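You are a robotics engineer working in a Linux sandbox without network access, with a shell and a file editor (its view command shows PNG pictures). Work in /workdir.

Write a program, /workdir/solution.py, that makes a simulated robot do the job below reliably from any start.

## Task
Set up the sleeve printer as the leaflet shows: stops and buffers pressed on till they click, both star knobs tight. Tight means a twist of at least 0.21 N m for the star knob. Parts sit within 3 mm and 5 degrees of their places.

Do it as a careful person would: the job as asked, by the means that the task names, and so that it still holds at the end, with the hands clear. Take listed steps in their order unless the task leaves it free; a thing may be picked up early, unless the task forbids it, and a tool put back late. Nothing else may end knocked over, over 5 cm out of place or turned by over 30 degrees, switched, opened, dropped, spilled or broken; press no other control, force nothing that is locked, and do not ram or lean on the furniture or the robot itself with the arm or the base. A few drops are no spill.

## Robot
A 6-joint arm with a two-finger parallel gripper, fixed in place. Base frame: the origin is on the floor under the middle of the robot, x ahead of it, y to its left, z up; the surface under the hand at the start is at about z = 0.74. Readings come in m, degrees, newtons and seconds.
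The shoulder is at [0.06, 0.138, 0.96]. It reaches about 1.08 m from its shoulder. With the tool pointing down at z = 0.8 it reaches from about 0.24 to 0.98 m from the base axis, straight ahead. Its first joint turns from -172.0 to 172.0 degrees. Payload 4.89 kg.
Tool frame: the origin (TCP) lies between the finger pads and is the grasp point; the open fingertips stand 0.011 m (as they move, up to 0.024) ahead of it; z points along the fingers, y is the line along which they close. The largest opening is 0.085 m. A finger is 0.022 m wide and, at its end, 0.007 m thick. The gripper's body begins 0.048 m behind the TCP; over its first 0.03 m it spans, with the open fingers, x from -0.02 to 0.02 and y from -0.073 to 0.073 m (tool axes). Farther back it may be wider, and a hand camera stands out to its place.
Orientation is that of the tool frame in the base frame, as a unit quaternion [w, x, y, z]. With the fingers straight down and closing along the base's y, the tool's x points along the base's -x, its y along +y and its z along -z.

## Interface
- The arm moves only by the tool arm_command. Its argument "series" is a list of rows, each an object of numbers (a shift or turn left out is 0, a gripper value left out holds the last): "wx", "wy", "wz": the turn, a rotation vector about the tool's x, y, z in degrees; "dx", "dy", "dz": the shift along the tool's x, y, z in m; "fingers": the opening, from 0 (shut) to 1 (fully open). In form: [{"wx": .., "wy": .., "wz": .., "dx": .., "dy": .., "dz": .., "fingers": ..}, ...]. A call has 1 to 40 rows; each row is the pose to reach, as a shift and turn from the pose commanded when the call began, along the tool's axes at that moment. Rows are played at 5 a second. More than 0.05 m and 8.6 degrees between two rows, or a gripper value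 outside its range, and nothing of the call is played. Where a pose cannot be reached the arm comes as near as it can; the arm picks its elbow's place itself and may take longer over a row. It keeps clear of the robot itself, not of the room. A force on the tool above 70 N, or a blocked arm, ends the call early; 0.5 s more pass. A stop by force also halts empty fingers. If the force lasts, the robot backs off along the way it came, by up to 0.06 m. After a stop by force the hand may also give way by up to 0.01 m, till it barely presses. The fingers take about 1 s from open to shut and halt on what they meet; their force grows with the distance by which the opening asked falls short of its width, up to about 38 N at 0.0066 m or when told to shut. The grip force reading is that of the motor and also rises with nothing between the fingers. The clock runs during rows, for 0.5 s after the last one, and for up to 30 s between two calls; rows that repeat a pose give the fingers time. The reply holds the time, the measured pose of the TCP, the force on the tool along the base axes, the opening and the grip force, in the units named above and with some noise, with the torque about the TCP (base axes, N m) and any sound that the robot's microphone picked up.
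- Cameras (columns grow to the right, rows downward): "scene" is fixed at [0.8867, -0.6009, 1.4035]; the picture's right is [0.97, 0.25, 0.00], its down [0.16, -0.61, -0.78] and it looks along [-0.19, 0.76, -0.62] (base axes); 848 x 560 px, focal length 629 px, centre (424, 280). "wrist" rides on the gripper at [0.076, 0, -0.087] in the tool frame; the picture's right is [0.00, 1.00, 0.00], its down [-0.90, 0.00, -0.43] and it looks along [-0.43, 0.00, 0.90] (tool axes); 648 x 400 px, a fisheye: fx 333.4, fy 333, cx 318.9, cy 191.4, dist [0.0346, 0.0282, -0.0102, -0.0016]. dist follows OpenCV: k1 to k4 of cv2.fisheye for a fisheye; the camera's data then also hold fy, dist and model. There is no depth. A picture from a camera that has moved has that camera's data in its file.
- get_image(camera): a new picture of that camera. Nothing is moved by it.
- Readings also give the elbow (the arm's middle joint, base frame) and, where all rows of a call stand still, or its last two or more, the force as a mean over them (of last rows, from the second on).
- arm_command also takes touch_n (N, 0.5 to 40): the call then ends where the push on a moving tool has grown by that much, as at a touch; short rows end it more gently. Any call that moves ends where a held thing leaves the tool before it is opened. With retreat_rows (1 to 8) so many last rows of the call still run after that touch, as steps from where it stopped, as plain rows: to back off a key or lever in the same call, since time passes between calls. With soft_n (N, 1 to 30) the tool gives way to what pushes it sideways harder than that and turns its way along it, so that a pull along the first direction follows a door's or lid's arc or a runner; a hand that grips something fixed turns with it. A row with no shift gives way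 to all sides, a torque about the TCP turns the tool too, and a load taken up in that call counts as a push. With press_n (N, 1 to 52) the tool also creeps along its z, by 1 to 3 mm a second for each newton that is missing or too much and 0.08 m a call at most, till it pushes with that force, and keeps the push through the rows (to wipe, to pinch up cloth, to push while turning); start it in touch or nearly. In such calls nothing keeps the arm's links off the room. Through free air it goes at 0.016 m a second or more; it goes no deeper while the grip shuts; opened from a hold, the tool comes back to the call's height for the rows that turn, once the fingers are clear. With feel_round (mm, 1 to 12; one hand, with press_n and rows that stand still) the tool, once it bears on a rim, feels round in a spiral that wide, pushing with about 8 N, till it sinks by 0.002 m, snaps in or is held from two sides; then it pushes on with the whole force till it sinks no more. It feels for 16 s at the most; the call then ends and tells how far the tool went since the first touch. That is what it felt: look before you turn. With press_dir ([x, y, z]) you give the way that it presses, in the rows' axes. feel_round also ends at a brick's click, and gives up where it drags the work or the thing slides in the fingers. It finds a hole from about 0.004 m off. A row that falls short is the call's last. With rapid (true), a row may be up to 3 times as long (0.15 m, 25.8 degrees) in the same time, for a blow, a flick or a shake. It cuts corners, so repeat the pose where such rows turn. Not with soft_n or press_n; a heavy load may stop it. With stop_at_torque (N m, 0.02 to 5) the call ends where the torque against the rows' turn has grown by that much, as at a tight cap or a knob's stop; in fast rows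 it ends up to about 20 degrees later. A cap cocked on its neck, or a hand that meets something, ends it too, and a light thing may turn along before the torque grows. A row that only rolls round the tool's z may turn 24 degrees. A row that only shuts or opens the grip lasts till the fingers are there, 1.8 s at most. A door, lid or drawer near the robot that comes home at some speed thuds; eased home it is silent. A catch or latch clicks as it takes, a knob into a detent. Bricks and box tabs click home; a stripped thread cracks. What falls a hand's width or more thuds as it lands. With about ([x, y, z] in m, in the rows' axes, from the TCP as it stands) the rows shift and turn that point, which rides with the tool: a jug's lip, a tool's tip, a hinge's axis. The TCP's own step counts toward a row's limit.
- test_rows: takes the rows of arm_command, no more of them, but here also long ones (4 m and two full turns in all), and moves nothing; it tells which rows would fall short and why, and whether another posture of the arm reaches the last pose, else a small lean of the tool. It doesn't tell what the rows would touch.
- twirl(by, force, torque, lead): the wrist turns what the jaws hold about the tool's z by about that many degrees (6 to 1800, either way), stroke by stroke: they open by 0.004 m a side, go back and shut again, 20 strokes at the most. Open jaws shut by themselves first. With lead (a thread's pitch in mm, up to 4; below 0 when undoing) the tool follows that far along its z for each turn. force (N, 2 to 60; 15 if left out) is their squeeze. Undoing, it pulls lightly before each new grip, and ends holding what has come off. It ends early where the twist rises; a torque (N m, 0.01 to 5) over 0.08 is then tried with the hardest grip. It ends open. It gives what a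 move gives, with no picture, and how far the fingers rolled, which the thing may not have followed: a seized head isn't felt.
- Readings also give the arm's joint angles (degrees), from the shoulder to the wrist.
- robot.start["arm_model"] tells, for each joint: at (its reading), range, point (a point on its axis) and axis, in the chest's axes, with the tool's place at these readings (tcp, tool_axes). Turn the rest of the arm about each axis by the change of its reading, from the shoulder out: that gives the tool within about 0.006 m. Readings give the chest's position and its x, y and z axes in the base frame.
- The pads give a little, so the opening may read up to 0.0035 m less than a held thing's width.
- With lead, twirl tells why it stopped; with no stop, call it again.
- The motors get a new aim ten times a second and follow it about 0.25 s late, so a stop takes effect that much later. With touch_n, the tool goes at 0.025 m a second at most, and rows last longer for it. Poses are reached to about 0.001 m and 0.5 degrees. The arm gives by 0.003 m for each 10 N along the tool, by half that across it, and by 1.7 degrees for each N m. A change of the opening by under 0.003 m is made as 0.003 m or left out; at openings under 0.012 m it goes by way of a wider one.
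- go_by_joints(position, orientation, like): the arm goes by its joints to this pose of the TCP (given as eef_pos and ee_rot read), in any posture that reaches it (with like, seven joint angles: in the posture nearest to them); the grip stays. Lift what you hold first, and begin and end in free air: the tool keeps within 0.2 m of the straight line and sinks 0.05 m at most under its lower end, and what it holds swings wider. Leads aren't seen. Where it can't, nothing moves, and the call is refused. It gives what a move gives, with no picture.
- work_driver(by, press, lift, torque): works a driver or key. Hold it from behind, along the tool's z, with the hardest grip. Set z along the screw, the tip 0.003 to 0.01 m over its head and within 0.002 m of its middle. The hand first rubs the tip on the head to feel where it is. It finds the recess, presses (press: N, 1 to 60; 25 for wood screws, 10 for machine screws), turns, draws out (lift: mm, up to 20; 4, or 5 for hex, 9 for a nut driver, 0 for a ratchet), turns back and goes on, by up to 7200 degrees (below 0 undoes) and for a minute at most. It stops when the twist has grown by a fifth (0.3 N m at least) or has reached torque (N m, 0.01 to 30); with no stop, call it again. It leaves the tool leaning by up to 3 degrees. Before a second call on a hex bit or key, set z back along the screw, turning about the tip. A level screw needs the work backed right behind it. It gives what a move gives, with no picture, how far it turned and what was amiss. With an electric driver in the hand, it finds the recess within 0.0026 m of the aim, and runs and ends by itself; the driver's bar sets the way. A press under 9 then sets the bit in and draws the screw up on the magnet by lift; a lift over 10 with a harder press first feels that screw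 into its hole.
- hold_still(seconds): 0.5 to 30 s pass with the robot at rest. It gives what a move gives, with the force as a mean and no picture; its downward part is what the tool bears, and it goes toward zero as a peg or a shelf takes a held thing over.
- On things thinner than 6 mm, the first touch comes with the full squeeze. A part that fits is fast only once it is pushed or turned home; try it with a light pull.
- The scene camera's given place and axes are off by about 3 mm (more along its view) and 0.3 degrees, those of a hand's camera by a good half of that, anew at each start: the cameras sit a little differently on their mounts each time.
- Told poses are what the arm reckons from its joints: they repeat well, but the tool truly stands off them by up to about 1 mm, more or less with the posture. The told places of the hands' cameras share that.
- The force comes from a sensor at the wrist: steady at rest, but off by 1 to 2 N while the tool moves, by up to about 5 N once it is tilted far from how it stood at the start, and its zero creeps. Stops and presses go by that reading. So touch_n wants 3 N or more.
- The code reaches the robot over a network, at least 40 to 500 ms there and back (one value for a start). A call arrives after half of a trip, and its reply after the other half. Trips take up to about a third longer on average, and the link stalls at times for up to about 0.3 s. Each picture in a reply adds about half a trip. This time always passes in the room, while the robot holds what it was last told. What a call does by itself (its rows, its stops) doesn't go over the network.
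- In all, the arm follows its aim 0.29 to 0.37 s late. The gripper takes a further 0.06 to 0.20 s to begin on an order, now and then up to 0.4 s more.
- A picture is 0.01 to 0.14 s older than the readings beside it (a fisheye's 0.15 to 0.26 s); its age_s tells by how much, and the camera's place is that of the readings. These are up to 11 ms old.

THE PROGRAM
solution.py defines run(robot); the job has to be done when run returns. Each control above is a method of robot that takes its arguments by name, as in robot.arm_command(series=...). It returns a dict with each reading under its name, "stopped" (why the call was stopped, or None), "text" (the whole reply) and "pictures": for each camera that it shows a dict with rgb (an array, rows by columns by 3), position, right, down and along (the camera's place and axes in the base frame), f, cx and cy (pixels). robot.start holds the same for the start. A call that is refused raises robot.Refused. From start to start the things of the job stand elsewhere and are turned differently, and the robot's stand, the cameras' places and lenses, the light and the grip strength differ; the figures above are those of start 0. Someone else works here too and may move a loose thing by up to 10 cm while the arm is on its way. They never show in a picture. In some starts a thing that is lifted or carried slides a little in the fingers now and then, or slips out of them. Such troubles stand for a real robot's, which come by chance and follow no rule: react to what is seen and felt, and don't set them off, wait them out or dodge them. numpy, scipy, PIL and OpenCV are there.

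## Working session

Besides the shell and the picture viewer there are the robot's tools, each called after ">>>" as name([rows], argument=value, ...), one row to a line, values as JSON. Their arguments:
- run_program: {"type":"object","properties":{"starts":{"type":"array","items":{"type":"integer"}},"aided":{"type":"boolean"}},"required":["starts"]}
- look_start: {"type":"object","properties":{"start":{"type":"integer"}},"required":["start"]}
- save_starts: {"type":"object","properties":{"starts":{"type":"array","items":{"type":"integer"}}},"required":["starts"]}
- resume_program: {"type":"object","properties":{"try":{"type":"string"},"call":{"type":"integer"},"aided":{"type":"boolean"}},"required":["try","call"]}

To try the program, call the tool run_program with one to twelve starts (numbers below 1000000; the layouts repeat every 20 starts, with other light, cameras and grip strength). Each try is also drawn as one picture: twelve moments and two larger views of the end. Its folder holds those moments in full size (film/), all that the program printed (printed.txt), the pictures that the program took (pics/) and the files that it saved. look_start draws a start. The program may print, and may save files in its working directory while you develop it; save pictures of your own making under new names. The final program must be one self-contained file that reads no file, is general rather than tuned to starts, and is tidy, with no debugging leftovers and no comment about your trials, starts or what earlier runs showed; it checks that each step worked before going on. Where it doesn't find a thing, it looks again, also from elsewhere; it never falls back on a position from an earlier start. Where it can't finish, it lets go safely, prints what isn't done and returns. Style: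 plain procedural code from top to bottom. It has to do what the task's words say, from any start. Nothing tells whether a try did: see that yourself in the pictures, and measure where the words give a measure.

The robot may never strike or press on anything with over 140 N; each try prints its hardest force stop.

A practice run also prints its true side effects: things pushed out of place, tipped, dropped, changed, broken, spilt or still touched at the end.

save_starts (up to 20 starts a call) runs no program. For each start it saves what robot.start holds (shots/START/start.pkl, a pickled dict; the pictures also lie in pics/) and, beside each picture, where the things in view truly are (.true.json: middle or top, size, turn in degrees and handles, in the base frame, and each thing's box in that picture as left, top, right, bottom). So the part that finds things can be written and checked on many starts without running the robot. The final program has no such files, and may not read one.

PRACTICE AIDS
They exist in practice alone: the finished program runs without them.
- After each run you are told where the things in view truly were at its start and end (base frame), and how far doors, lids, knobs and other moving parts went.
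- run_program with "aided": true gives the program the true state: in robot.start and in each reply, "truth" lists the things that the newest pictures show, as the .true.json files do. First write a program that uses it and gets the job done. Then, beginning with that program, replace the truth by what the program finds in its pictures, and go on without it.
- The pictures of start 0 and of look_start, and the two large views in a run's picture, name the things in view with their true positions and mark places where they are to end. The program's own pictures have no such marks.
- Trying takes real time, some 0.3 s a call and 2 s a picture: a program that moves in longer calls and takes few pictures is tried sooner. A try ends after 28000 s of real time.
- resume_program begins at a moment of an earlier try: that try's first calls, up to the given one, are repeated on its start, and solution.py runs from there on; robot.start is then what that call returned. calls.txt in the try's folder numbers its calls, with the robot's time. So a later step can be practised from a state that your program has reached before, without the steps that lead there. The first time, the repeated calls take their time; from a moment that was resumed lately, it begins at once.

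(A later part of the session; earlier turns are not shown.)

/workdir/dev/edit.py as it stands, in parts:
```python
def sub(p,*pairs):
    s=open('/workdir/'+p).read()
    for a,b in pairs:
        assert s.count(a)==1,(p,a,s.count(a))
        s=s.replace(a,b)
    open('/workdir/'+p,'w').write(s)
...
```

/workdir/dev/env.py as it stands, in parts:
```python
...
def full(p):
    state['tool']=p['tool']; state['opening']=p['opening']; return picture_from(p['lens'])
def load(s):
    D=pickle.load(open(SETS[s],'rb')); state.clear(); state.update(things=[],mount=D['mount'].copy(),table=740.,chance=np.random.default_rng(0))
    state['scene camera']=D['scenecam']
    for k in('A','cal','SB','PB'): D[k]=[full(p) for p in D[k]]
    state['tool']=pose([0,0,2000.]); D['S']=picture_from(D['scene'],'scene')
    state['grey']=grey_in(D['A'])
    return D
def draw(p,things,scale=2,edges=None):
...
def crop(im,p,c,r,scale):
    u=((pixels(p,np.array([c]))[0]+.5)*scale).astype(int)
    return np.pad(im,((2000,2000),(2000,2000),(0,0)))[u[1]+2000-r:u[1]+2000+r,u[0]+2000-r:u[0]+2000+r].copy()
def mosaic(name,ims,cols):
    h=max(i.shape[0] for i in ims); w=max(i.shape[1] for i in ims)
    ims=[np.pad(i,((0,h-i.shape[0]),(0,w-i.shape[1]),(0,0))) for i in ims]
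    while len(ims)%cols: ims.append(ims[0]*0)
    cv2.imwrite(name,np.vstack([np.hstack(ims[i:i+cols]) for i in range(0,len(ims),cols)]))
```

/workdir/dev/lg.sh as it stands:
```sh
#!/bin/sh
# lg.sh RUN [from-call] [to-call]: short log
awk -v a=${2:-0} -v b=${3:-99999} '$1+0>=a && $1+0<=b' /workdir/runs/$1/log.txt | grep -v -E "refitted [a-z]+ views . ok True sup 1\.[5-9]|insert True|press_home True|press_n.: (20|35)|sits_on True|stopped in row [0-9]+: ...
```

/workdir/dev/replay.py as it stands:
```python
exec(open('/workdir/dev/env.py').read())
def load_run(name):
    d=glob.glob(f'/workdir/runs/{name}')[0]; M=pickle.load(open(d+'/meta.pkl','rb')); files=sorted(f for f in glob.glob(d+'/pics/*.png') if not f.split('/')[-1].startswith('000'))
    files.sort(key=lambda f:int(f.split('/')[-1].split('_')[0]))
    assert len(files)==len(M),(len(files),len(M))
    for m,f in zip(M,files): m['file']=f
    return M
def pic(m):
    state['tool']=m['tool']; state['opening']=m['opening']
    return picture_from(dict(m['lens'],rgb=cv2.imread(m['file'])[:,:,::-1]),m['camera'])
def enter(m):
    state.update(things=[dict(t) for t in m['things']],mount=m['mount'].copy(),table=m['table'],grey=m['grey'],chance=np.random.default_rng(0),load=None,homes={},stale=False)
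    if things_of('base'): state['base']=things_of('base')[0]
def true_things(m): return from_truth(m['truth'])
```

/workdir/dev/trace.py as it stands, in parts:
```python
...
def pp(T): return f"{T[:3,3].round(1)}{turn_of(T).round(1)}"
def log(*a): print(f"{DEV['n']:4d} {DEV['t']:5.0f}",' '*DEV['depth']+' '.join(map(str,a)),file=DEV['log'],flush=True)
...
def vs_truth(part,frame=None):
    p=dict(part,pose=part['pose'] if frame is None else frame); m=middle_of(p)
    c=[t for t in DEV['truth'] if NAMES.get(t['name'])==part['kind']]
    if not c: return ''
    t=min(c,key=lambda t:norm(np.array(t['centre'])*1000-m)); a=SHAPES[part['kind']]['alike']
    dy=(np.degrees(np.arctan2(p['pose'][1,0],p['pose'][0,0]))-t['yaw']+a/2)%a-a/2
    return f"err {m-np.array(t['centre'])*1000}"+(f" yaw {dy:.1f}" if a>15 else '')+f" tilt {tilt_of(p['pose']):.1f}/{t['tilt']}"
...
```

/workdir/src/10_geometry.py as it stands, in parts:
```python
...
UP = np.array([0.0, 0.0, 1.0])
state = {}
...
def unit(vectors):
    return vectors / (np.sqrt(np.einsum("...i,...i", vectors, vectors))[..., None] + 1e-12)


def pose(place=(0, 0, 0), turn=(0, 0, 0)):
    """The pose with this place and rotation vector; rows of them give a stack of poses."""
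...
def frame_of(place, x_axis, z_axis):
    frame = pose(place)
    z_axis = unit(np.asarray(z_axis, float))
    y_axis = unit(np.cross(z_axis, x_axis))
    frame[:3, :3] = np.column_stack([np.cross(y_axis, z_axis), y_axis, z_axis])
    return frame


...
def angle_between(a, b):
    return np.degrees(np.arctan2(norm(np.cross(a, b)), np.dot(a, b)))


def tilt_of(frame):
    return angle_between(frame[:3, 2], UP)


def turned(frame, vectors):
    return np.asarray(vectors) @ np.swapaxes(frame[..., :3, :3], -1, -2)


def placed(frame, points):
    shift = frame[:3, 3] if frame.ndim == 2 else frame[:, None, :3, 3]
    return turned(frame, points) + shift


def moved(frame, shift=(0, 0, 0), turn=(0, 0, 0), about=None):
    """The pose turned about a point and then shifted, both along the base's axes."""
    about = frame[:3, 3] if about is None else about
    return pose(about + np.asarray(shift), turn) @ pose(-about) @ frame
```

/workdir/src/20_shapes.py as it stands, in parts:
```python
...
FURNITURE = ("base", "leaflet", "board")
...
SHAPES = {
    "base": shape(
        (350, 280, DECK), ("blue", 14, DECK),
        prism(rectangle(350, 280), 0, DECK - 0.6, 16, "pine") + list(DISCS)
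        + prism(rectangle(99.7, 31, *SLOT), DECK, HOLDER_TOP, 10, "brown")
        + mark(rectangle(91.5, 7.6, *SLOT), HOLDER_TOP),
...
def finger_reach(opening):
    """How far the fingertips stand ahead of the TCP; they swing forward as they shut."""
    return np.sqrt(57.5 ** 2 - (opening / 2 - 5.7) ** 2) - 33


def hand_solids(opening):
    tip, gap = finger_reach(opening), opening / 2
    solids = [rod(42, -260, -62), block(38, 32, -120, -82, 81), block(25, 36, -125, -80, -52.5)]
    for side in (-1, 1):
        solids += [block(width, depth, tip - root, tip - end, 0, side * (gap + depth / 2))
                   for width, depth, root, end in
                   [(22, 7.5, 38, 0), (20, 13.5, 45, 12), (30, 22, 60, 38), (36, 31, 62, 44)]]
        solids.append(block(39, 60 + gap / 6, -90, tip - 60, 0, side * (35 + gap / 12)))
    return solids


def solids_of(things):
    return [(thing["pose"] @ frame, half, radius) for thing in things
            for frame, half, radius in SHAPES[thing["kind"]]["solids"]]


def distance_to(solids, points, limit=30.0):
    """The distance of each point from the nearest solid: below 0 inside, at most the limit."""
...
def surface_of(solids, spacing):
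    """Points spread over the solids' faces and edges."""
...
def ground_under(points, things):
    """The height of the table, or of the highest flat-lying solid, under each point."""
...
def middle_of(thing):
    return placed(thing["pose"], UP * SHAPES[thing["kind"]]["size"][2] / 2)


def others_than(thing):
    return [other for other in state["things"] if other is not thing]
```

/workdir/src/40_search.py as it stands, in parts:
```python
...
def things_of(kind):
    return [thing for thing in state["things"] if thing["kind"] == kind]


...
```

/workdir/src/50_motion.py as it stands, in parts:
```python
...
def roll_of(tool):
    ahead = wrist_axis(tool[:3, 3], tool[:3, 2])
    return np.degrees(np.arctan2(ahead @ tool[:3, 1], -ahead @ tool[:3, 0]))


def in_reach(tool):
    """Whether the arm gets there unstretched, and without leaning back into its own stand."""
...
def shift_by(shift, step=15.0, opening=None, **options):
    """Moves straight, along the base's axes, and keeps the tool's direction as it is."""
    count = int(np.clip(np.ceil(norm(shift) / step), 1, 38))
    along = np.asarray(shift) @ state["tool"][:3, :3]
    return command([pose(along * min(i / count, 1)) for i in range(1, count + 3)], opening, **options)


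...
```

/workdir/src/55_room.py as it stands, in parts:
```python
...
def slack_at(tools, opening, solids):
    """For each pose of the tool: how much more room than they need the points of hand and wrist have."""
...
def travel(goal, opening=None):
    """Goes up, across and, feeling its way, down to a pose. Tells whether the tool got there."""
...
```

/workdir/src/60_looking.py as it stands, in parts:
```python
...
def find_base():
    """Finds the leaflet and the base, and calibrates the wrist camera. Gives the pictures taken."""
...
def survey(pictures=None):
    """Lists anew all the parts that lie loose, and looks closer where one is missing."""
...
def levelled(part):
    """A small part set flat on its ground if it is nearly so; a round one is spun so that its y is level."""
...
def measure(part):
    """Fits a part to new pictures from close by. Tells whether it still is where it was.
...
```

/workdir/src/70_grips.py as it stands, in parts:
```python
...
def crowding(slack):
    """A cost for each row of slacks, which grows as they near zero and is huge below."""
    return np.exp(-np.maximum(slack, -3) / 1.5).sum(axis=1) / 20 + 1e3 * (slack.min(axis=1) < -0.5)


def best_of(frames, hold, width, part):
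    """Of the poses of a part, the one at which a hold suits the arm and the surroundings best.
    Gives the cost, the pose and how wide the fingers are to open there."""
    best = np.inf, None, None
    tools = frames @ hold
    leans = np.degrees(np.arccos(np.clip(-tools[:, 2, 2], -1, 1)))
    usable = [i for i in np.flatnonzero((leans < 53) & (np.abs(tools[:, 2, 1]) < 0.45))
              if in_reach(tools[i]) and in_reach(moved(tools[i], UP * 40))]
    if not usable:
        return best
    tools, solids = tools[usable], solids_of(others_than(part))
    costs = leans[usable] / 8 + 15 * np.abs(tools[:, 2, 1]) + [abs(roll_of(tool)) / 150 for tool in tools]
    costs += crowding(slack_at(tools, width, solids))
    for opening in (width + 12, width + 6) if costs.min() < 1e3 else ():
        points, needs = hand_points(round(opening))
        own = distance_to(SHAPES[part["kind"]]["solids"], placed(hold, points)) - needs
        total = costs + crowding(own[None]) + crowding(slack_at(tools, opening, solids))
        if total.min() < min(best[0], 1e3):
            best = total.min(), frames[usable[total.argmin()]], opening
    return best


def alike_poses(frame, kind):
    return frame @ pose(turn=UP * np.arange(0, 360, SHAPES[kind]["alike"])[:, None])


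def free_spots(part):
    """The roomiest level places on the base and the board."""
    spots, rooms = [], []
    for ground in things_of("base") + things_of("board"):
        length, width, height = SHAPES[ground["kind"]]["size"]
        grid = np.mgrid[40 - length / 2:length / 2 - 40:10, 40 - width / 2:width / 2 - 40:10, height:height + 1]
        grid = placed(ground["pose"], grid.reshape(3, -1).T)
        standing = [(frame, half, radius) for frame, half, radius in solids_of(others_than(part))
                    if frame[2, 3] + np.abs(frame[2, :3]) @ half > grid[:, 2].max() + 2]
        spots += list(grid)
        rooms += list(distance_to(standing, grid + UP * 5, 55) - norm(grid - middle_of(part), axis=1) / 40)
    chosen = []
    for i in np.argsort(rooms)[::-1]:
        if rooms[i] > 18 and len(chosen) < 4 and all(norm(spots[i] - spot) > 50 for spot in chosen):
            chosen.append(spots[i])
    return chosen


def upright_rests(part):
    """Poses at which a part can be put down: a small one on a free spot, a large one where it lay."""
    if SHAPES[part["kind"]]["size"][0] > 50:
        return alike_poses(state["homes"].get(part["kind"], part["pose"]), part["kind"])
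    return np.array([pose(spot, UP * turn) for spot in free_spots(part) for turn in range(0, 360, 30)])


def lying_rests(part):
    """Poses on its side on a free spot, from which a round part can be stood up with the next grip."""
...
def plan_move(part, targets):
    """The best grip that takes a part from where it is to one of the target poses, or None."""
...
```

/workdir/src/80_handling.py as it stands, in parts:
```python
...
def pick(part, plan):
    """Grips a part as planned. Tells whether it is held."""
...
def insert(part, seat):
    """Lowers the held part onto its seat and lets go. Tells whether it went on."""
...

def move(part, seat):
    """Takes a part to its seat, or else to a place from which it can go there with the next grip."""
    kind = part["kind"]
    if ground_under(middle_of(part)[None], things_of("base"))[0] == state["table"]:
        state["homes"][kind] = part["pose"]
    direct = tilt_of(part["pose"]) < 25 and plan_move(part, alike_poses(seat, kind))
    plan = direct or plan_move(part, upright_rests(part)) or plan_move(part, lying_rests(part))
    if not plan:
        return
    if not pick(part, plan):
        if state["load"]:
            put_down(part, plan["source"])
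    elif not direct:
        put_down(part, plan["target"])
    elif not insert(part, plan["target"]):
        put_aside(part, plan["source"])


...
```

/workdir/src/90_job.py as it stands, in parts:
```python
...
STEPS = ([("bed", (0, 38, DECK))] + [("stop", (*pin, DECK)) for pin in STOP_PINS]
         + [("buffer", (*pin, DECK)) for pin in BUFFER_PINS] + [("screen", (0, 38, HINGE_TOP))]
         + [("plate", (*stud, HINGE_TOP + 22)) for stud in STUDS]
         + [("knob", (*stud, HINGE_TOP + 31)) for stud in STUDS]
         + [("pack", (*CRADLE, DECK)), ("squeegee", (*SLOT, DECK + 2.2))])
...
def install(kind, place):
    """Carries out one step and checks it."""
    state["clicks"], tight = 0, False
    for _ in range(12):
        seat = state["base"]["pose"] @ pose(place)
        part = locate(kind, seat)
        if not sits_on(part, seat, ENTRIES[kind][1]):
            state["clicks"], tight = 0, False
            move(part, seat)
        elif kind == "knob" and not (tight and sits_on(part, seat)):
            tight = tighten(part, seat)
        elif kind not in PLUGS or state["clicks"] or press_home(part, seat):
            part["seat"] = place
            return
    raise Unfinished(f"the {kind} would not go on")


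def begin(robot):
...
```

View /workdir/v/a.png

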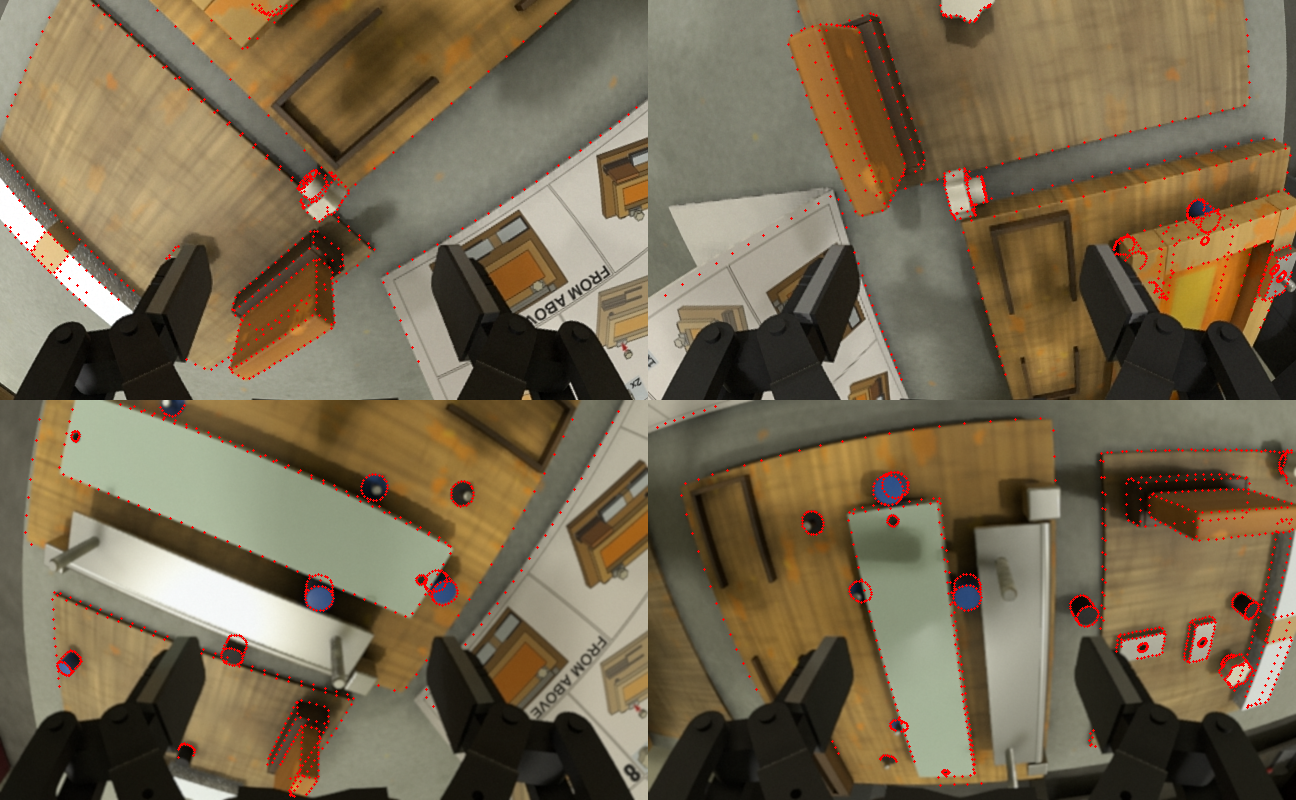

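```bash
cd /workdir && W=150 dev/lg.sh 016_start45 780 1400 | grep -v -E "slide|let_go|put_down" | head -70; W=150 dev/lg.sh 016_start24 590 640; W=150 dev/lg.sh 016_start23 745 1000 | grep -v -E "slide|let_go|put_down"
```

```text
 787 1981 pick True w 24.1 F [0.2, 0.1, -1.1] off [0.1 0. 0.1][-0. -0.1 0. ] first 0.76 
 789 1986 DROP plate 4 7 [722.7 -95. 883. ][ 69.7 165.7 0.4]
 791 1989 travel FAILED goal [638.2 -88.6 869.7][ -71.6 -165.1 0. ] at [722.9 -95. 883. ][ 69.7 165.7 0.4] 
 791 1989 insert False [62.6 57.6 48.3][ 0.3 -0.1 1.2] 
 807 2022 refitted plate views 3 ok False sup -0.01 share 0.32 n 197 col 0.00 moved 5.6 
 807 2022 measure plate False [ 837.1 -200.4 750.1] tilt 0.0 err [-62.9 -39.4 0.1] yaw 15.0 tilt 0.0/0 
 841 2089 survey missing [] 
 854 2118 measure plate True [ 796.9 -117.2 750. ] tilt 1.5 err [-0.1 -0.2 0. ] yaw -0.0 tilt 1.5/180 
 854 2118 plan_move tip [5.1 0. 1.5] w 24 open 36 lean 2/0 roll 84/25 to [-90. 100.5 69. ] 
 863 2139 pick True w 24.1 F [0.5, -0.1, -1.1] off [-0.1 -0. 0.1][-0. -0.1 -0. ] first 0.93 
 885 2186 refitted plate views 3 ok True sup 1.29 share 0.72 n 214 col 0.46 moved 0.4 
 885 2186 measure plate True [638.3 -88.9 813.7] tilt 0.0 err [ 0.3 0.1 -0.3] yaw 0.1 tilt 0.0/180 
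 885 2186 install ======== plate done (9s)
 898 2213 measure plate True [ 900.3 -160.9 750.1] tilt 0.0 err [0.3 0.1 0.1] yaw -0.1 tilt 0.0/0 
 898 2213 plan_move tip [0. 0. 1.5] w 24 open 36 lean 0/0 roll 25/35 to [ 90. 100.5 69. ] 
 905 2229 reach_for FAILED [ 0.6 0.3 -40.1][ 0. 0.4 -0.1] err [ 52.3 -43.9 0.1] yaw -6.1 tilt 0.0/0 
 905 2229 pick False w 35.7 F [0.5, -0.2, 0.0] 
 920 2260 refitted plate views 3 ok False sup 0.05 share 0.34 n 99 col 0.00 moved 12.1 
 920 2260 measure plate False [ 900.3 -160.9 750.1] tilt 0.0 err [ 52.3 -43.9 0.1] yaw -6.1 tilt 0.0/0 
 954 2327 survey missing [] 
 967 2355 measure plate True [ 848.3 -117.7 750.1] tilt 0.0 err [ 0.3 -0.7 0.1] yaw -0.5 tilt 0.0/0 
 967 2355 plan_move tip [0. 0. 1.5] w 24 open 36 lean 0/0 roll 21/35 to [ 90. 100.5 69. ] 
 976 2378 pick True w 24.1 F [0.8, -0.5, -1.0] off [ 0.1 -0. 0.1][ 0. -0. -0.] first 0.66 
 995 2421 refitted plate views 3 ok True sup 1.30 share 0.75 n 214 col 0.46 moved 0.3 
 995 2421 measure plate True [515. 43. 813.] tilt 0.0 err [ 0. -0. -1.] yaw 0.2 tilt 0.0/0 
 995 2421 install ======== plate done (8s)
1006 2444 measure knob True [887.4 -60.1 757.4] tilt 0.0 err [ 0.4 -0.1 -0.6] yaw -0.2 tilt 0.0/0 
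1006 2444 plan_move tip [0. 0. 9.] w 30.6 open 42.6 lean 0/0 roll -28/25 to [-90. 100.5 78. ] 
1015 2468 pick True w 28.4 F [0.4, -0.3, -1.4] off [-0.1 0. 0.6][0. 0.1 0. ] first 0.80 
1017 2473 DROP knob 7 13 [750.2 -76.1 890.9][ 28.5 177.7 0. ]
1019 2477 travel FAILED goal [638.1 -88.5 877.2][ 71.6 165. -0.1] at [750.3 -76.1 890.9][ 28.2 177.8 0. ] 
1019 2477 insert False [67.6 90.4 39.7][ 0. 0.1 28.8] 
1034 2509 refitted knob views 3 ok False sup 0.50 share 0.36 n 275 col 0.32 moved 31.5 
1034 2509 measure knob False [ 815.7 -136.9 757.6] tilt 0.0 err [ 0.7 37.1 -2.4] yaw 22.0 tilt 0.0/90 
1068 2575 survey missing [] 
1076 2595 refitted knob views 3 ok True sup 1.20 share 0.61 n 271 col 0.59 moved 1.2 
1076 2595 measure knob True [ 815.5 -174.3 760.5] tilt 90.9 err [ 0.5 -0.3 0.5] yaw 1.7 tilt 90.9/90 
1076 2595 plan_move tip [0. 0. 9.] w 34 open 46 lean 46/45 roll 40/-54 to [-335.4 -29.4 5.4] 
1084 2621 pick True w 32.8 F [-0.3, -2.0, -1.9] off [-0. 0. 0.3][-0. -0.2 -0. ] first 0.78 
1087 2631 > arm_command {} z 0.8862 F [-0.5, -1.9, -1.5] T [0.28, -0.2, 0.14] w 0.0 stopped in row 12: the held thing left the tool; the commanded pos
1087 2631 travel FAILED goal [ 886.2 -187.4 785.3][-35.2 131.4 14.5] at [ 871.1 -188.2 886.2][ -5.1 145.1 36.8] 
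1103 2664 refitted knob views 3 ok False sup -0.04 share 0.27 n 143 col 0.00 moved 32.3 
1103 2664 measure knob False [ 900.7 -179.1 757.6] tilt 0.0 err [-39.3 -66.1 -0.4] yaw -15.0 tilt 0.0/0 
1138 2740 survey missing [] 
1151 2768 refitted knob views 3 ok True sup 1.13 share 0.65 n 234 col 0.49 moved 0.2 
1151 2768 measure knob True [876.4 -3.8 756.1] tilt 88.2 err [0.4 0.2 0.1] yaw -3.3 tilt 88.2/89 
1151 2768 plan_move none 
1151 2768 plan_move none 
1165 2796 refitted knob views 3 ok True sup 1.20 share 0.70 n 258 col 0.50 moved 0.3 
1165 2796 measure knob True [876.5 -3.9 755.8] tilt 88.7 err [ 0.5 0.1 -0.2] yaw -4.7 tilt 88.7/89 
1165 2796 plan_move none 
1165 2796 plan_move none 
1179 2823 refitted knob views 3 ok True sup 1.08 share 0.59 n 257 col 0.50 moved 0.6 
1179 2823 measure knob True [876.5 -3.9 756.4] tilt 89.6 err [0.5 0.1 0.4] yaw -4.8 tilt 89.6/89 
1179 2823 plan_move none 
1179 2823 plan_move none 
1193 2851 refitted knob views 3 ok True sup 1.09 share 0.65 n 259 col 0.44 moved 1.0 
1193 2851 measure knob True [876.5 -3.7 755.5] tilt 88.4 err [ 0.5 0.3 -0.5] yaw 3.3 tilt 88.4/89 
1193 2851 plan_move none 
1193 2851 plan_move none 
1207 2879 refitted knob views 3 ok True sup 1.10 share 0.64 n 259 col 0.44 moved 0.2 
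1207 2879 measure knob True [876.5 -3.9 755.6] tilt 88.6 err [ 0.5 0.1 -0.4] yaw 2.6 tilt 88.6/89 
1207 2879 plan_move none 
1207 2879 plan_move none 
1221 2906 refitted knob views 3 ok True sup 1.14 share 0.67 n 257 col 0.47 moved 0.1 
1221 2906 measure knob True [876.5 -4. 755.6] tilt 88.9 err [ 0.5 0. -0.4] yaw 0.9 tilt 88.9/89 
1221 2906 plan_move none 
1221 2906 plan_move none 
1235 2933 refitted knob views 3 ok True sup 1.15 share 0.68 n 256 col 0.46 moved 0.2 
1235 2933 measure knob True [876.3 -3.9 755.7] tilt 89.0 err [ 0.3 0.1 -0.3] yaw 0.4 tilt 89.0/89 
 592 1356 refitted screen views 3 ok True sup 1.44 share 0.85 n 822 col 0.62 moved 1.0 
 592 1356 measure screen True [703.8 171.1 798.7] tilt 0.2 err [0.8 0.1 0.7] yaw -0.1 tilt 0.2/0 
 592 1356 install ======== screen done 
 605 1380 measure plate True [885.8 45. 751.2] tilt 0.5 err [0.8 0. 1.2] yaw 0.3 tilt 0.5/0 
 605 1380 plan_move none 
 605 1380 plan_move none 
 605 1380 plan_move none 
 619 1406 measure plate True [885.9 44.8 750.7] tilt 0.7 err [ 0.9 -0.2 0.7] yaw 0.5 tilt 0.7/0 
 619 1406 plan_move tip [10.3 0. 4.5] w 24 open 36 lean 15/15 roll -122/52 to [-90. 100.5 69. ] 
 628 1425 pick True w 23.9 F [0.0, -0.3, -0.4] off [-0.2 0. -0.5][0. 0.2 0. ] first 0.86 
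 631 1435 DROP plate 27 44 [760.4 193.7 893.9][ 21.2 -175.1 -4.4]
 633 1438 travel FAILED goal [695. 268. 871.9][ -63.7 -153.5 -8.3] at [760.4 193.7 894. ][ 21. -175.2 -4.4] 
 633 1438 insert False [108.2 -14. 54.2][ 9. -8.9 58.1] 
 633 1438 let_go at [-231.3 255.2 117.4][ 7.5 -9.9 43.1] F [0.0, -0.3, -0.5]
 635 1442 put_down done 
 746 1837 refitted knob views 3 ok False sup -0.18 share 0.23 n 179 col 0.00 moved 14.1 
 746 1837 measure knob False [ 774.4 -132.2 756.5] tilt 0.0 err [-108.6 -43.2 -1.5] yaw 3.0 tilt 0.0/0 
 797 1975 survey missing ['knob'] (30s)
 811 2013 measure knob True [883. -89.5 757.7] tilt 0.0 err [-0. -0.5 -0.3] yaw -0.2 tilt 0.0/0 
 811 2013 plan_move tip [0. 0. 9.] w 30.6 open 42.6 lean 0/0 roll 78/-3 to [-90. 100.5 78. ] 
 821 2036 pick True w 28.3 F [-0.8, -0.1, -0.4] off [-0.1 -0. 0.1][-0. 0.1 -0. ] first 0.75 
 838 2070 settle_at True after 13 
 851 2100 measure knob True [576.3 244.5 837.8] tilt 1.0 err [ 0.3 -0.5 -0.2] yaw -0.1 tilt 1.0/0 
 856 2180 > twirl {'by': 1800, 'lead': 1.25, 'torque': 0.36} z 0.857 F [-1.3, -1.0, 0.2] T [0.18, -0.2, -0.05] w 0.0437 fingers rolled: 1050.0 | strok
 857 2244 > twirl {'by': 1800, 'lead': 1.25, 'torque': 0.36} z 0.8541 F [-0.9, -0.4, 0.3] T [0.09, -0.13, -0.05] w 0.0437 fingers rolled: 900.0 | stro
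 858 2280 > twirl {'by': 1800, 'lead': 1.25, 'torque': 0.36} z 0.8538 F [-1.2, -0.7, -0.1] T [0.13, -0.19, -0.06] w 0.0441 fingers rolled: 203.0 | str
 859 2282 tighten True 
 868 2304 refitted knob views 3 ok True sup 1.49 share 0.85 n 167 col 0.64 moved 1.0 
 868 2304 measure knob True [576.4 244.7 830.4] tilt 0.0 err [ 0.4 -0.3 0.4] yaw -0.3 tilt 0.0/0 
 868 2304 install ======== knob done (34s)
 912 2418 survey missing [] (35s)
 920 2450 refitted knob views 3 ok True sup 1.39 share 0.82 n 315 col 0.44 moved 0.4 
 920 2450 measure knob True [603.1 118.1 800.7] tilt 179.6 err [ 0.1 0.1 -0.3] yaw 0.7 tilt 179.6/180 
 920 2450 plan_move none 
 920 2450 plan_move tip [-3.5 0. 14.5] w 30.6 open 42.6 lean 45/45 roll -23/-13 to [262.9 -75. 22.4] 
 930 2485 pick True w 28.3 F [-1.2, -0.5, 0.5] off [0.9 0. 0. ][-0. 0.3 0. ] first 0.67 
 948 2538 refitted knob views 3 ok True sup 1.21 share 0.70 n 272 col 0.55 moved 8.1 
 948 2538 measure knob True [ 689.3 -121.4 760.4] tilt 90.4 err [0.3 0.6 0.4] yaw -0.7 tilt 90.4/90 
 948 2538 plan_move none 
 948 2538 plan_move tip [ 0. 3.5 14.5] w 34 open 46 lean 1/0 roll 157/-27 to [ 254.8 -132.3 22.3] 
 955 2557 pick True w 32.8 F [-0.9, -1.5, -0.8] off [-1.1 -0. 0.3][-0. 0.1 -0. ] first 0.62 
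 973 2606 refitted knob views 3 ok True sup 1.19 share 0.60 n 233 col 0.55 moved 1.3 
 973 2606 measure knob True [ 667.2 -163.5 760.3] tilt 91.7 err [0.2 0.5 0.3] yaw 0.0 tilt 91.7/90 
 973 2606 plan_move tip [0. 0. 9.] w 34 open 46 lean 47/45 roll -14/-24 to [315.1 -65.3 5.5] 
 982 2636 pick True w 32.8 F [-0.5, -1.6, -0.8] off [-0.3 0. -0. ][-0. 0.1 0. ] first 0.60 
```

```bash
cd /workdir && cat dev/t11.py dev/aid.py dev/edit.py; ls shots | tr '\n' ' '
```

```text
exec(open('/workdir/dev/env.py').read())
for s in map(int,sys.argv[1:]):
    D=load(s); state.update(load=None,homes={}); pics=D['A']+D['PB']+D['SB']
    find('leaflet',[D['S']]); state['things'].append(dict(kind='base',pose=D['base'])); state['table']=D['base'][2,3]
    for k in NUMBERS: find(k,pics)
    for t in state['things']:
        if t['kind'] not in FURNITURE: t['pose']=levelled(t)
    print('==',s,[k for k in NUMBERS if missing(k)])
    for kind,place in STEPS:
        part=next((t for t in things_of(kind) if 'seat' not in t),None); seat=D['base']@pose(place)
        if not part: continue
        for n in range(4):
            t0=time.time()
            plan=plan_move(part,alike_poses(seat,kind)) if tilt_of(part['pose'])<25 else None; how='seat'
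            if not plan: plan=plan_move(part,upright_rests(part)); how='STAGE'
            if not plan: plan=plan_move(part,lying_rests(part)); how='LAY'
            if plan:
                G,w=plan['hold'],plan['width']; tip=placed(G,UP*finger_reach(w)); lean=lambda F:angle_between((F@G)[:3,2],-UP)
                if how!='seat' or lean(plan['source'])>12 or time.time()-t0>8: print(f" {kind:8s} tilt {tilt_of(part['pose']):3.0f} {how} tip {tip.round(1)} w {w} open {plan['opening']} lean {lean(plan['source']):.0f}/{lean(plan['target']):.0f} roll {roll_of(plan['source']@G):.0f}/{roll_of(plan['target']@G):.0f} to {placed(inv(D['base']),plan['target'][:3,3]).round()} {time.time()-t0:.1f}s")
                part['pose']=levelled(dict(part,pose=plan['target'])) if how!='STAGE' else plan['target']
            else: print(' ',kind,'NO PLAN',pp(part['pose']),round(time.time()-t0))
            if not plan or how=='seat': break
        part['pose']=seat; part['seat']=1
# ---- dev helpers (not in the final program)
import pickle, time
np.set_printoptions(suppress=True, precision=2, linewidth=200)
NAMES = {'printer base':'base','printing bed':'bed','orange screen':'screen','clamp plate':'plate','small squeegee':'squeegee','blank sleeve pack':'pack','register stop':'stop','rubber buffer':'buffer','star knob':'knob','press parts board':'board'}
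def from_truth(truth):
    out=[]
    for t in truth:
        if t['name'] in NAMES:
            k=NAMES[t['name']]; c=np.array(t['centre'])*1000; c[2]-=t['size'][2]*500
            out.append(dict(kind=k,pose=pose(c,UP*t['yaw']),tilt=t['tilt']))
    return out
def pp(T): return f"{T[:3,3].round(2)} {turn_of(T).round(2)}"
def brief(r):
    keep=[l for l in r['text'].split('\n') if not l.startswith(('joint','elbow','chest','ee_rot'))]
    return ' | '.join(keep)+(' STOP '+str(r['stopped']) if r['stopped'] else '')
def goto(T,opening=None,step=45.):
    ok=follow(way_between(state['tool'],T,step),opening)
    if not ok: print('goto failed',pp(T),pp(state['tool']))
    return ok
def hop(T,opening=None,z=900,step=45.):
    a=state['tool']; a2=moved(a,UP*max(0,z-a[2,3])); b2=moved(T,UP*max(0,z-T[2,3]))
    ok=follow(way_between(a,a2,step)+way_between(a2,b2,step)+way_between(b2,T,step),opening)
    if not ok: print('hop failed',pp(T),pp(state['tool']))
def save(name,obj): pickle.dump(obj,open(name+'.pkl','wb'))
def slim(p): return {k:v for k,v in p.items() if k not in('rgb','smooth')}
def dev_calibrate(base):
    pics=[]; c=placed(base['pose'],[0,0,DECK])
    radial=np.degrees(np.arctan2(c[1],c[0]-60))+180
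    for az,lean in [(-135,0),(-135,-35),(-45,20),(-45,-30),(45,20),(45,-30),(135,0),(135,-35)]:
        T=view_of(c,radial+az,260,lean); goto(T); pics.append(take_picture())
    e=calibrate(base,pics); e=calibrate(base,pics)
    print('cal',len(e),np.median(np.abs(e)),pp(state['mount']),pp(base['pose']))
    return pics
def sub(p,*pairs):
    s=open('/workdir/'+p).read()
    for a,b in pairs:
        assert s.count(a)==1,(p,a,s.count(a))
        s=s.replace(a,b)
    open('/workdir/'+p,'w').write(s)
def between(p,start,end,new):
    s=open('/workdir/'+p).read(); a=s.index(start); b=s.index(end,a+1) if end else len(s)
    open('/workdir/'+p,'w').write(s[:a]+new+s[b:])
0 1 10 11 12 13 14 15 16 17 18 19 2 3 4 5 6 7 8 9 
```

```bash
cd /workdir && python3 - <<'E'
exec(open('/workdir/dev/edit.py').read())
sub('src/20_shapes.py',("[(22, 7.5, 38, 0), (20, 13.5, 45, 12), (30, 22, 60, 38), (36, 31, 62, 44)]","[(22, 7.5, 38, 0), (16, 13.5, 45, 5.5), (30, 22, 60, 38), (36, 31, 62, 44)]"))
E
cat > dev/mklay.py <<'E'
exec(open('/workdir/dev/replay.py').read())
L={}
for d in sorted(glob.glob('/workdir/runs/01[256]_start*')):
    s=int(d.split('start')[1]); M=pickle.load(open(d+'/meta.pkl','rb'))
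    ms=[m for m in M if m['label'].startswith('measure bed')]
    if ms and (s%20 not in L or len(ms[0]['things'])>len(L[s%20]['things'])): L[s%20]={k:ms[0][k] for k in('things','mount','table','grey')}
pickle.dump(L,open('/workdir/dev/layouts.pkl','wb'))
for s in sorted(L):
    enter(L[s]); out=[]
    for t in state['things']:
        if t['kind'] in FURNITURE: continue
        pts=placed(t['pose'],surface_of(SHAPES[t['kind']]['solids'],4)); 
        sol=[(f,h,r) for f,h,r in solids_of(others_than(t)) if f[2,3]+np.abs(f[2,:3])@h>pts[:,2].min()+4]
        g=distance_to(sol,pts,60).min()
        if (g<15 or tilt_of(t['pose'])>5) and t['kind']!='squeegee': out.append(f"{t['kind']} {g:.0f}"+(f"/t{tilt_of(t['pose']):.0f}" if tilt_of(t['pose'])>5 else ''))
    print(s,len(state['things']),', '.join(out))
E
python3 dev/mklay.py
cat > dev/t18.py <<'E'
exec(open('/workdir/dev/replay.py').read())
L=pickle.load(open('/workdir/dev/layouts.pkl','rb'))
def sim(tag):
    for t in state['things']:
        if t['kind'] not in FURNITURE: t['pose']=levelled(t)
    for kind,place in STEPS:
        seat=state['base']['pose']@pose(place)
        part=min((t for t in things_of(kind) if 'seat' not in t),key=lambda p:norm(middle_of(p)-seat[:3,3]),default=None)
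        if not part: continue
        for n in range(4):
            t0=time.time()
            plan=plan_move(part,alike_poses(seat,kind)) if tilt_of(part['pose'])<25 else None; how='seat'
            if not plan: plan=plan_move(part,upright_rests(part)); how='STAGE'
            if not plan: plan=plan_move(part,lying_rests(part)); how='LAY'
            if plan:
                G,w=plan['hold'],plan['width']; tip=placed(G,UP*finger_reach(w)); lean=lambda F:angle_between((F@G)[:3,2],-UP)
                if how!='seat' or lean(plan['source'])>12 or time.time()-t0>8 or plan['opening']-w<7 or len(sys.argv)<3: print(tag,f" {kind:8s} tilt {tilt_of(part['pose']):3.0f} {how} tip {tip.round(1)} w {w} open {plan['opening']} lean {lean(plan['source']):.0f}/{lean(plan['target']):.0f} {time.time()-t0:.0f}s",flush=True)
                part['pose']=levelled(dict(part,pose=plan['target'])) if how!='STAGE' else plan['target']
            else: print(tag,kind,'NO PLAN',pp(part['pose']),round(time.time()-t0),flush=True)
            if not plan or how=='seat': break
        part['pose']=seat; part['seat']=1
if __name__=='__main__':
  for s in map(int,sys.argv[1:]):
    enter(L[s]); state['misses']=[]; sim(s)
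E
(python3 dev/t18.py 0 1 2 3 4 5 6 7 8 9 > /tmp/o1 &  python3 dev/t18.py 10 11 12 13 14 15 16 17 18 19 > /tmp/o2; wait); cat /tmp/o1 /tmp/o2
```

```text
0 16 stop 0, buffer 12/t89
1 16 buffer 0
2 16 
3 16 knob 12
4 16 buffer 0
5 16 stop 14, buffer 14
6 16 buffer 6/t91
7 16 stop 3/t95
8 16 screen 13, bed 13, stop 3/t89, buffer 14, plate 14, plate 14
9 16 screen 12, bed 12, buffer 0/t66
10 16 buffer 0/t39
11 16 stop 7/t87, buffer 6/t56, knob 0/t89
12 16 bed 17/t5, buffer 10
13 16 
14 16 pack -1
15 16 buffer 0/t20
16 16 plate 0/t13
17 16 pack 12, buffer 5/t90, plate 12
18 16 screen 14, bed 14, pack 0/t10, knob 0
19 16 buffer 8, knob 13
0  buffer   tilt  89 STAGE tip [0.  0.  8.5] w 18 open 30 lean 44/45 4s
1  stop     tilt   0 seat tip [-3.5  0.  10.5] w 18 open 30 lean 15/15 2s
2  pack     tilt   2 seat tip [-16.3   0.    6.5] w 44 open 56 lean 15/15 1s
4  stop     tilt   0 seat tip [ 7.  0. 15.] w 18 open 30 lean 15/15 2s
4 plate NO PLAN [886.04  44.79 746.23] [ -0.65  -1.27 119.49] 3
5  stop     tilt   0 seat tip [3.5 0.  4.5] w 18 open 30 lean 15/15 3s
6  buffer   tilt  91 STAGE tip [0.  0.  8.5] w 18 open 30 lean 46/45 3s
6  pack     tilt   1 seat tip [-16.3   0.    4.5] w 44 open 56 lean 15/15 1s
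7  stop     tilt  95 LAY tip [-3.5  0.   6.5] w 18 open 24 lean 5/0 5s
7  stop     tilt  90 STAGE tip [0.  0.  8.5] w 18 open 24 lean 45/45 4s
7  plate    tilt   2 seat tip [0.  0.  4.5] w 44 open 56 lean 13/15 0s
8  stop     tilt  89 STAGE tip [0.  0.  8.5] w 18 open 30 lean 44/45 4s
9  buffer   tilt  66 LAY tip [-3.5  0.   6.5] w 18 open 30 lean 24/0 6s
9  buffer   tilt  90 STAGE tip [0.  0.  8.5] w 18 open 30 lean 45/45 3s
10  buffer   tilt  39 STAGE tip [0.  0.  6.5] w 18 open 30 lean 9/30 6s
11  stop     tilt  87 STAGE tip [0.  0.  8.5] w 18 open 30 lean 42/45 3s
11 buffer NO PLAN [681.71 -47.52 744.13] [ 21.6  -52.86  40.81] 4
11  knob     tilt  89 LAY tip [0. 0. 9.] w 34 open 46 lean 1/0 1s
11  knob     tilt  90 STAGE tip [0. 0. 9.] w 34 open 46 lean 45/45 1s
12  knob     tilt   0 seat tip [0. 0. 9.] w 34 open 46 lean 15/15 1s
14  buffer   tilt   0 seat tip [-3.5  0.  12.5] w 18 open 30 lean 15/15 2s
15  buffer   tilt  20 seat tip [0. 0. 3.] w 18 open 30 lean 20/0 5s
16  plate    tilt  13 seat tip [0.  0.  1.5] w 24 open 36 lean 13/0 1s
17  buffer   tilt  90 STAGE tip [0.  0.  8.5] w 18 open 30 lean 45/45 3s
18  bed      tilt   0 seat tip [-20.    0.    4.5] w 56 open 62 lean 0/0 1s
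18  pack     tilt  10 seat tip [0. 0. 3.] w 44 open 56 lean 13/8 1s
```

```bash
cd /workdir && cat > /tmp/a.py <<'E'
exec(open('/workdir/dev/replay.py').read())
ims=[]
for r,c in (('016_start24',[886,45,750]),('012_start11',[681,-47,750])):
    M=load_run(r); m0=[m for m in M if m['label'].startswith('measure bed')][0]
    if '11' in r: m0=[m for m in M if m['label'].startswith('measure buffer')][0]
    ms=[m for m in M if m['label'].startswith('survey')][:3] if '24' in r else [m for m in M if m['label'].startswith('measure buffer')][:3]
    for m in ms[:3]:
        enter(m0); p=pic(m); ims.append(crop(draw(p,state['things'],3),p,c,250,3))
mosaic('/workdir/v/a.png',ims,3)
E
python3 /tmp/a.py; grep -E "buffer" runs/012_start11/log.txt | grep -E "measure|plan" | cut -c1-170 | head; grep -A3 -m2 "measure buffer" runs/012_start11/log.txt | cut -c1-200
```

```text
 309   817  measure buffer True [673.5 -53.8 748.1] tilt 87.8 err [ 0.5  0.2 -0.9] tilt 87.8/88 
 338   893  measure buffer True [ 780.6 -150.   755.4] tilt 0.0 err [-0.4  0.  -0.6] tilt 0.0/0 
 366   965  measure buffer True [534.3 251.5 777.6] tilt 0.0 err [-0.7 -0.5 -0.4] tilt 0.0/0 
 393  1038  measure buffer True [ 843.2 -137.6  754.1] tilt 87.7 err [ 0.2  0.4 -0.9] tilt 87.7/88 
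 426  1126  measure buffer True [ 794.3 -130.1  755.5] tilt 0.0 err [ 0.3 -0.1 -0.5] tilt 0.0/0 
 453  1195  measure buffer True [710.7  75.  777.5] tilt 0.0 err [-0.3 -0.  -0.5] tilt 0.0/0 
 309   817  measure buffer True [673.5 -53.8 748.1] tilt 87.8 err [ 0.5  0.2 -0.9] tilt 87.8/88 
 309   817  plan_move none 
 309   817  plan_move tip [-3.5  0.  10.5] w 18 open 30 lean 2/0 roll 30/10 to [378.  -77.   14.5] 
 317   843  pick True w 15.9 F [0.6, -0.2, -0.1] off [-0.   1.1 -0.2][ 0.   0.1 -0.1] first 0.78/18 [-0.5 -0.3  1. ][ 0.  -0.3 -0.1] 
--
 338   893  measure buffer True [ 780.6 -150.   755.4] tilt 0.0 err [-0.4  0.  -0.6] tilt 0.0/0 
 338   893  plan_move tip [0. 0. 3.] w 18 open 30 lean 0/0 roll -6/-1 to [-125.   -24.5   27.4] 
 347   918  pick True w 15.9 F [0.1, 0.1, 0.3] off [-0.7 -0.   0.2][-0. -0. -0.] first 0.75/24 [-2.8 -0.6  3.1][-0.9  1.1  0. ] 
 353   933   follow_slide 1.03 err [ 0.4 -0.3 -0.1] tilt 0.3/0 
```

View /workdir/v/a.png

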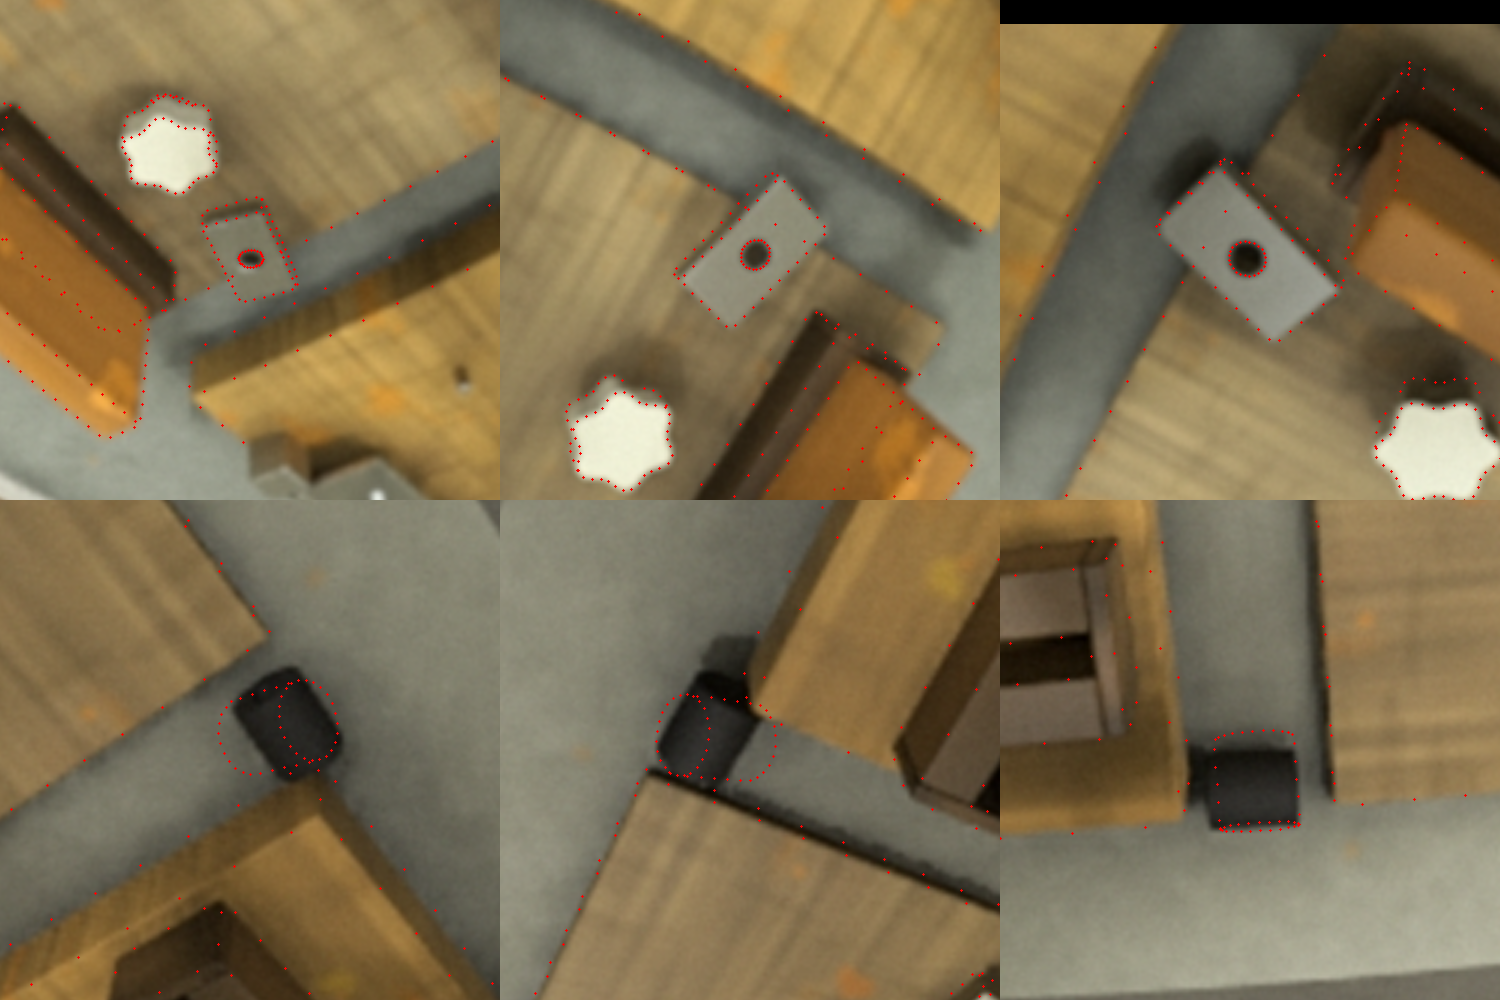

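```bash
cd /workdir && python3 - <<'E'
exec(open('/workdir/dev/edit.py').read())
sub('src/70_grips.py',
('''def best_of(frames, hold, width, part):''','''def wariness(tools):
    """A cost for each pose of the tool, which is high near those at which a grip has failed."""
    costs = np.zeros(len(tools))
    for miss in state["misses"]:
        apart = norm(tools[:, :3, 3] - miss[:3, 3], axis=1) + 30 * norm(tools[:, :3, 2] - miss[:3, 2], axis=1)
        costs += 5 * np.exp(-(apart + 30 * norm(np.cross(tools[:, :3, 1], miss[:3, 1]), axis=1)) / 10)
    return costs


def best_of(frames, hold, width, part):'''),
('''    costs += crowding(slack_at(tools, width, solids))
''','''    costs += crowding(slack_at(tools, width, solids)) + wariness(tools)
'''),
('''def free_spots(part):
''','''def room_around(spots, part):
    """How far spots on a level ground are from all that stands higher, but for the part."""
    standing = [(frame, half, radius) for frame, half, radius in solids_of(others_than(part))
                if frame[2, 3] + np.abs(frame[2, :3]) @ half > spots[:, 2].max() + 2]
    return distance_to(standing, spots + UP * 5, 55)


def free_spots(part):
'''),
('''        standing = [(frame, half, radius) for frame, half, radius in solids_of(others_than(part))
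                    if frame[2, 3] + np.abs(frame[2, :3]) @ half > grid[:, 2].max() + 2]
        spots += list(grid)
        rooms += list(distance_to(standing, grid + UP * 5, 55) - norm(grid - middle_of(part), axis=1) / 40)
''','''        spots += list(grid)
        rooms += list(room_around(grid, part) - norm(grid - middle_of(part), axis=1) / 40)
'''))
s=open('/workdir/src/70_grips.py').read().rstrip()+'''


def plan_drag(part):
    """The tool's pose with the shut fingertips on a part, and the straight shift that gains it most room."""
    others, solids = others_than(part), solids_of(others_than(part))
    points = placed(part["pose"], surface_of(SHAPES[part["kind"]]["solids"], 6))
    floor = ground_under(middle_of(part)[None], others)[0]
    tips = points[points[:, 2] > points[:, 2].max() - 2.5]
    tips = tips[norm(tips - tips.mean(axis=0), axis=1).argmin()]
    rim = points[norm((points - middle_of(part))[:, :2], axis=1) > 7][::3]
    turns = UP * np.arange(0, 360, 15)[:, None]
    plan, most = None, 3
    for along in (state["base"]["pose"] @ pose(turn=turns))[:, :3, 0]:
        shifts = unit(along * [1, 1, 0]) * np.arange(0, 140, 5)[:, None]
        cuts = distance_to(solids, points + shifts[:, None] + UP * 3).min(axis=1)
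        borne = (ground_under(points + shifts[:, None], others) > floor - 2).mean(axis=1)
        free = np.cumprod((cuts > min(cuts[0], 0) - 1.5) & (borne > borne[0] - 0.1))
        rooms = np.array([room_around(np.c_[rim[:, :2], np.full(len(rim), floor)] + shift, part).min() for shift in shifts])
        gains = (rooms - rooms[0] - norm(shifts, axis=1) / 20) * free
        for turn in turns[::2] if gains.max() > most else []:
            tool = state["base"]["pose"] @ pose(turn=turn) @ pose(turn=(0, 180, 0))
            tool = frame_of(tips + UP * (finger_reach(0) + 1), tool[:3, 0], -UP)
            way = pose(shifts) @ tool
            slack = slack_at(way, 0, solids).min(axis=1)
            reached = gains * np.cumprod((slack > -0.5) & [in_reach(step) for step in way])
            merit = reached.max() + min(slack[0], 5) / 2 - abs(roll_of(tool)) / 100 - wariness(way[:1])[0]
            if reached.max() > 3 and merit > most:
                plan, most = (tool, shifts[reached.argmax()]), merit
    return plan


'''
open('/workdir/src/70_grips.py','w').write(s)
sub('src/80_handling.py',
('''def move(part, seat):''','''def drag(part):
    """Slides a part that the fingers cannot get round to a roomier place."""
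    tool, shift = plan_drag(part) or (None, None)
    if tool is not None and travel(moved(tool, UP * 10), 0):
        shift_by(-UP * 16, 2, touch_n=4)
        shift_by(shift, 4, press_n=6)
        shift_by(UP * 20, 5)
        part["pose"] = moved(part["pose"], shift)


def move(part, seat):'''),
('''    if not plan:
        return
    if not pick(part, plan):
        if state["load"]:
''','''    if not plan:
        drag(part)
    elif not pick(part, plan):
        state["misses"].append(plan["source"] @ plan["hold"])
        if state["load"]:
'''),
('''    elif not insert(part, plan["target"]):
''','''    elif not insert(part, plan["target"]):
        state["misses"].append(plan["target"] @ plan["hold"])
'''))
sub('src/90_job.py',('''    state["clicks"], tight = 0, False
    for _ in range(12):''','''    state["clicks"], state["misses"], tight = 0, [], False
    for _ in range(12):'''))
E
sed -i 's/load=None,homes={},stale=False)/load=None,homes={},stale=False,misses=[])/' dev/replay.py
cat > dev/dragtest.py <<'E'

# ---- dev: drag test
def _run(robot):
    begin(robot); state['misses']=[]; survey(find_base())
    parts=sorted((t for t in state['things'] if t['kind'] not in FURNITURE+('squeegee',)),key=lambda t:room_around((middle_of(t)*[1,1,0]+UP*747)[None],t)[0])
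    seen=set()
    for p in parts:
        if p['kind'] in seen or not any(p is t for t in state['things']): continue
        seen.add(p['kind'])
        if not measure(p): continue
        a=middle_of(p); t0=time.process_time(); pl=plan_drag(p); log('PLAN',p['kind'],pl and pl[1],time.process_time()-t0)
        if not pl: continue
        drag(p); b=middle_of(p); ok=measure(p); log('DRAGGED',p['kind'],ok,middle_of(p)-b,vs_truth(p))
E
cat > /tmp/a.py <<'E'
exec(open('/workdir/dev/replay.py').read())
for r in ('016_start24','016_start45','016_start52'):
    M=load_run(r); ms=[m for m in M if m['label'].startswith('measure')]
    m=[m for m in ms if 'plate' in m['label']][3] if '24' in r else ms[-1]
    enter(m); c={'24':[886,45,750],'45':[876,-4,756],'52':[763,11,776]}[r[-2:]]
    p=min(state['things'],key=lambda t:norm(middle_of(t)-c)); t0=time.time(); pl=plan_drag(p)
    print(r,p['kind'],pl and (pp(pl[0]),pl[1],turned(inv(state['base']['pose']),pl[1])),time.time()-t0)
    if pl:
        p['pose']=moved(p['pose'],pl[1]); print(bool(plan_move(p,upright_rests(p)) or plan_move(p,lying_rests(p))))
E
python3 /tmp/a.py
```

```text
016_start24 plate ('[885.73  45.   780.94] [ 23.66 178.44  -0.  ]', array([ -67.71, -116.79,   -0.  ]), array([  34.94, -130.4 ,    0.09])) 0.6992321014404297
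True
016_start45 knob ('[878.88  -2.59 796.14] [ 71.61 165.14  -0.  ]', array([36.98, 59.44, -0.  ]), array([ 18.12, -67.61,   0.06])) 0.6858537197113037
True
016_start52 stop None 0.5690650939941406
```

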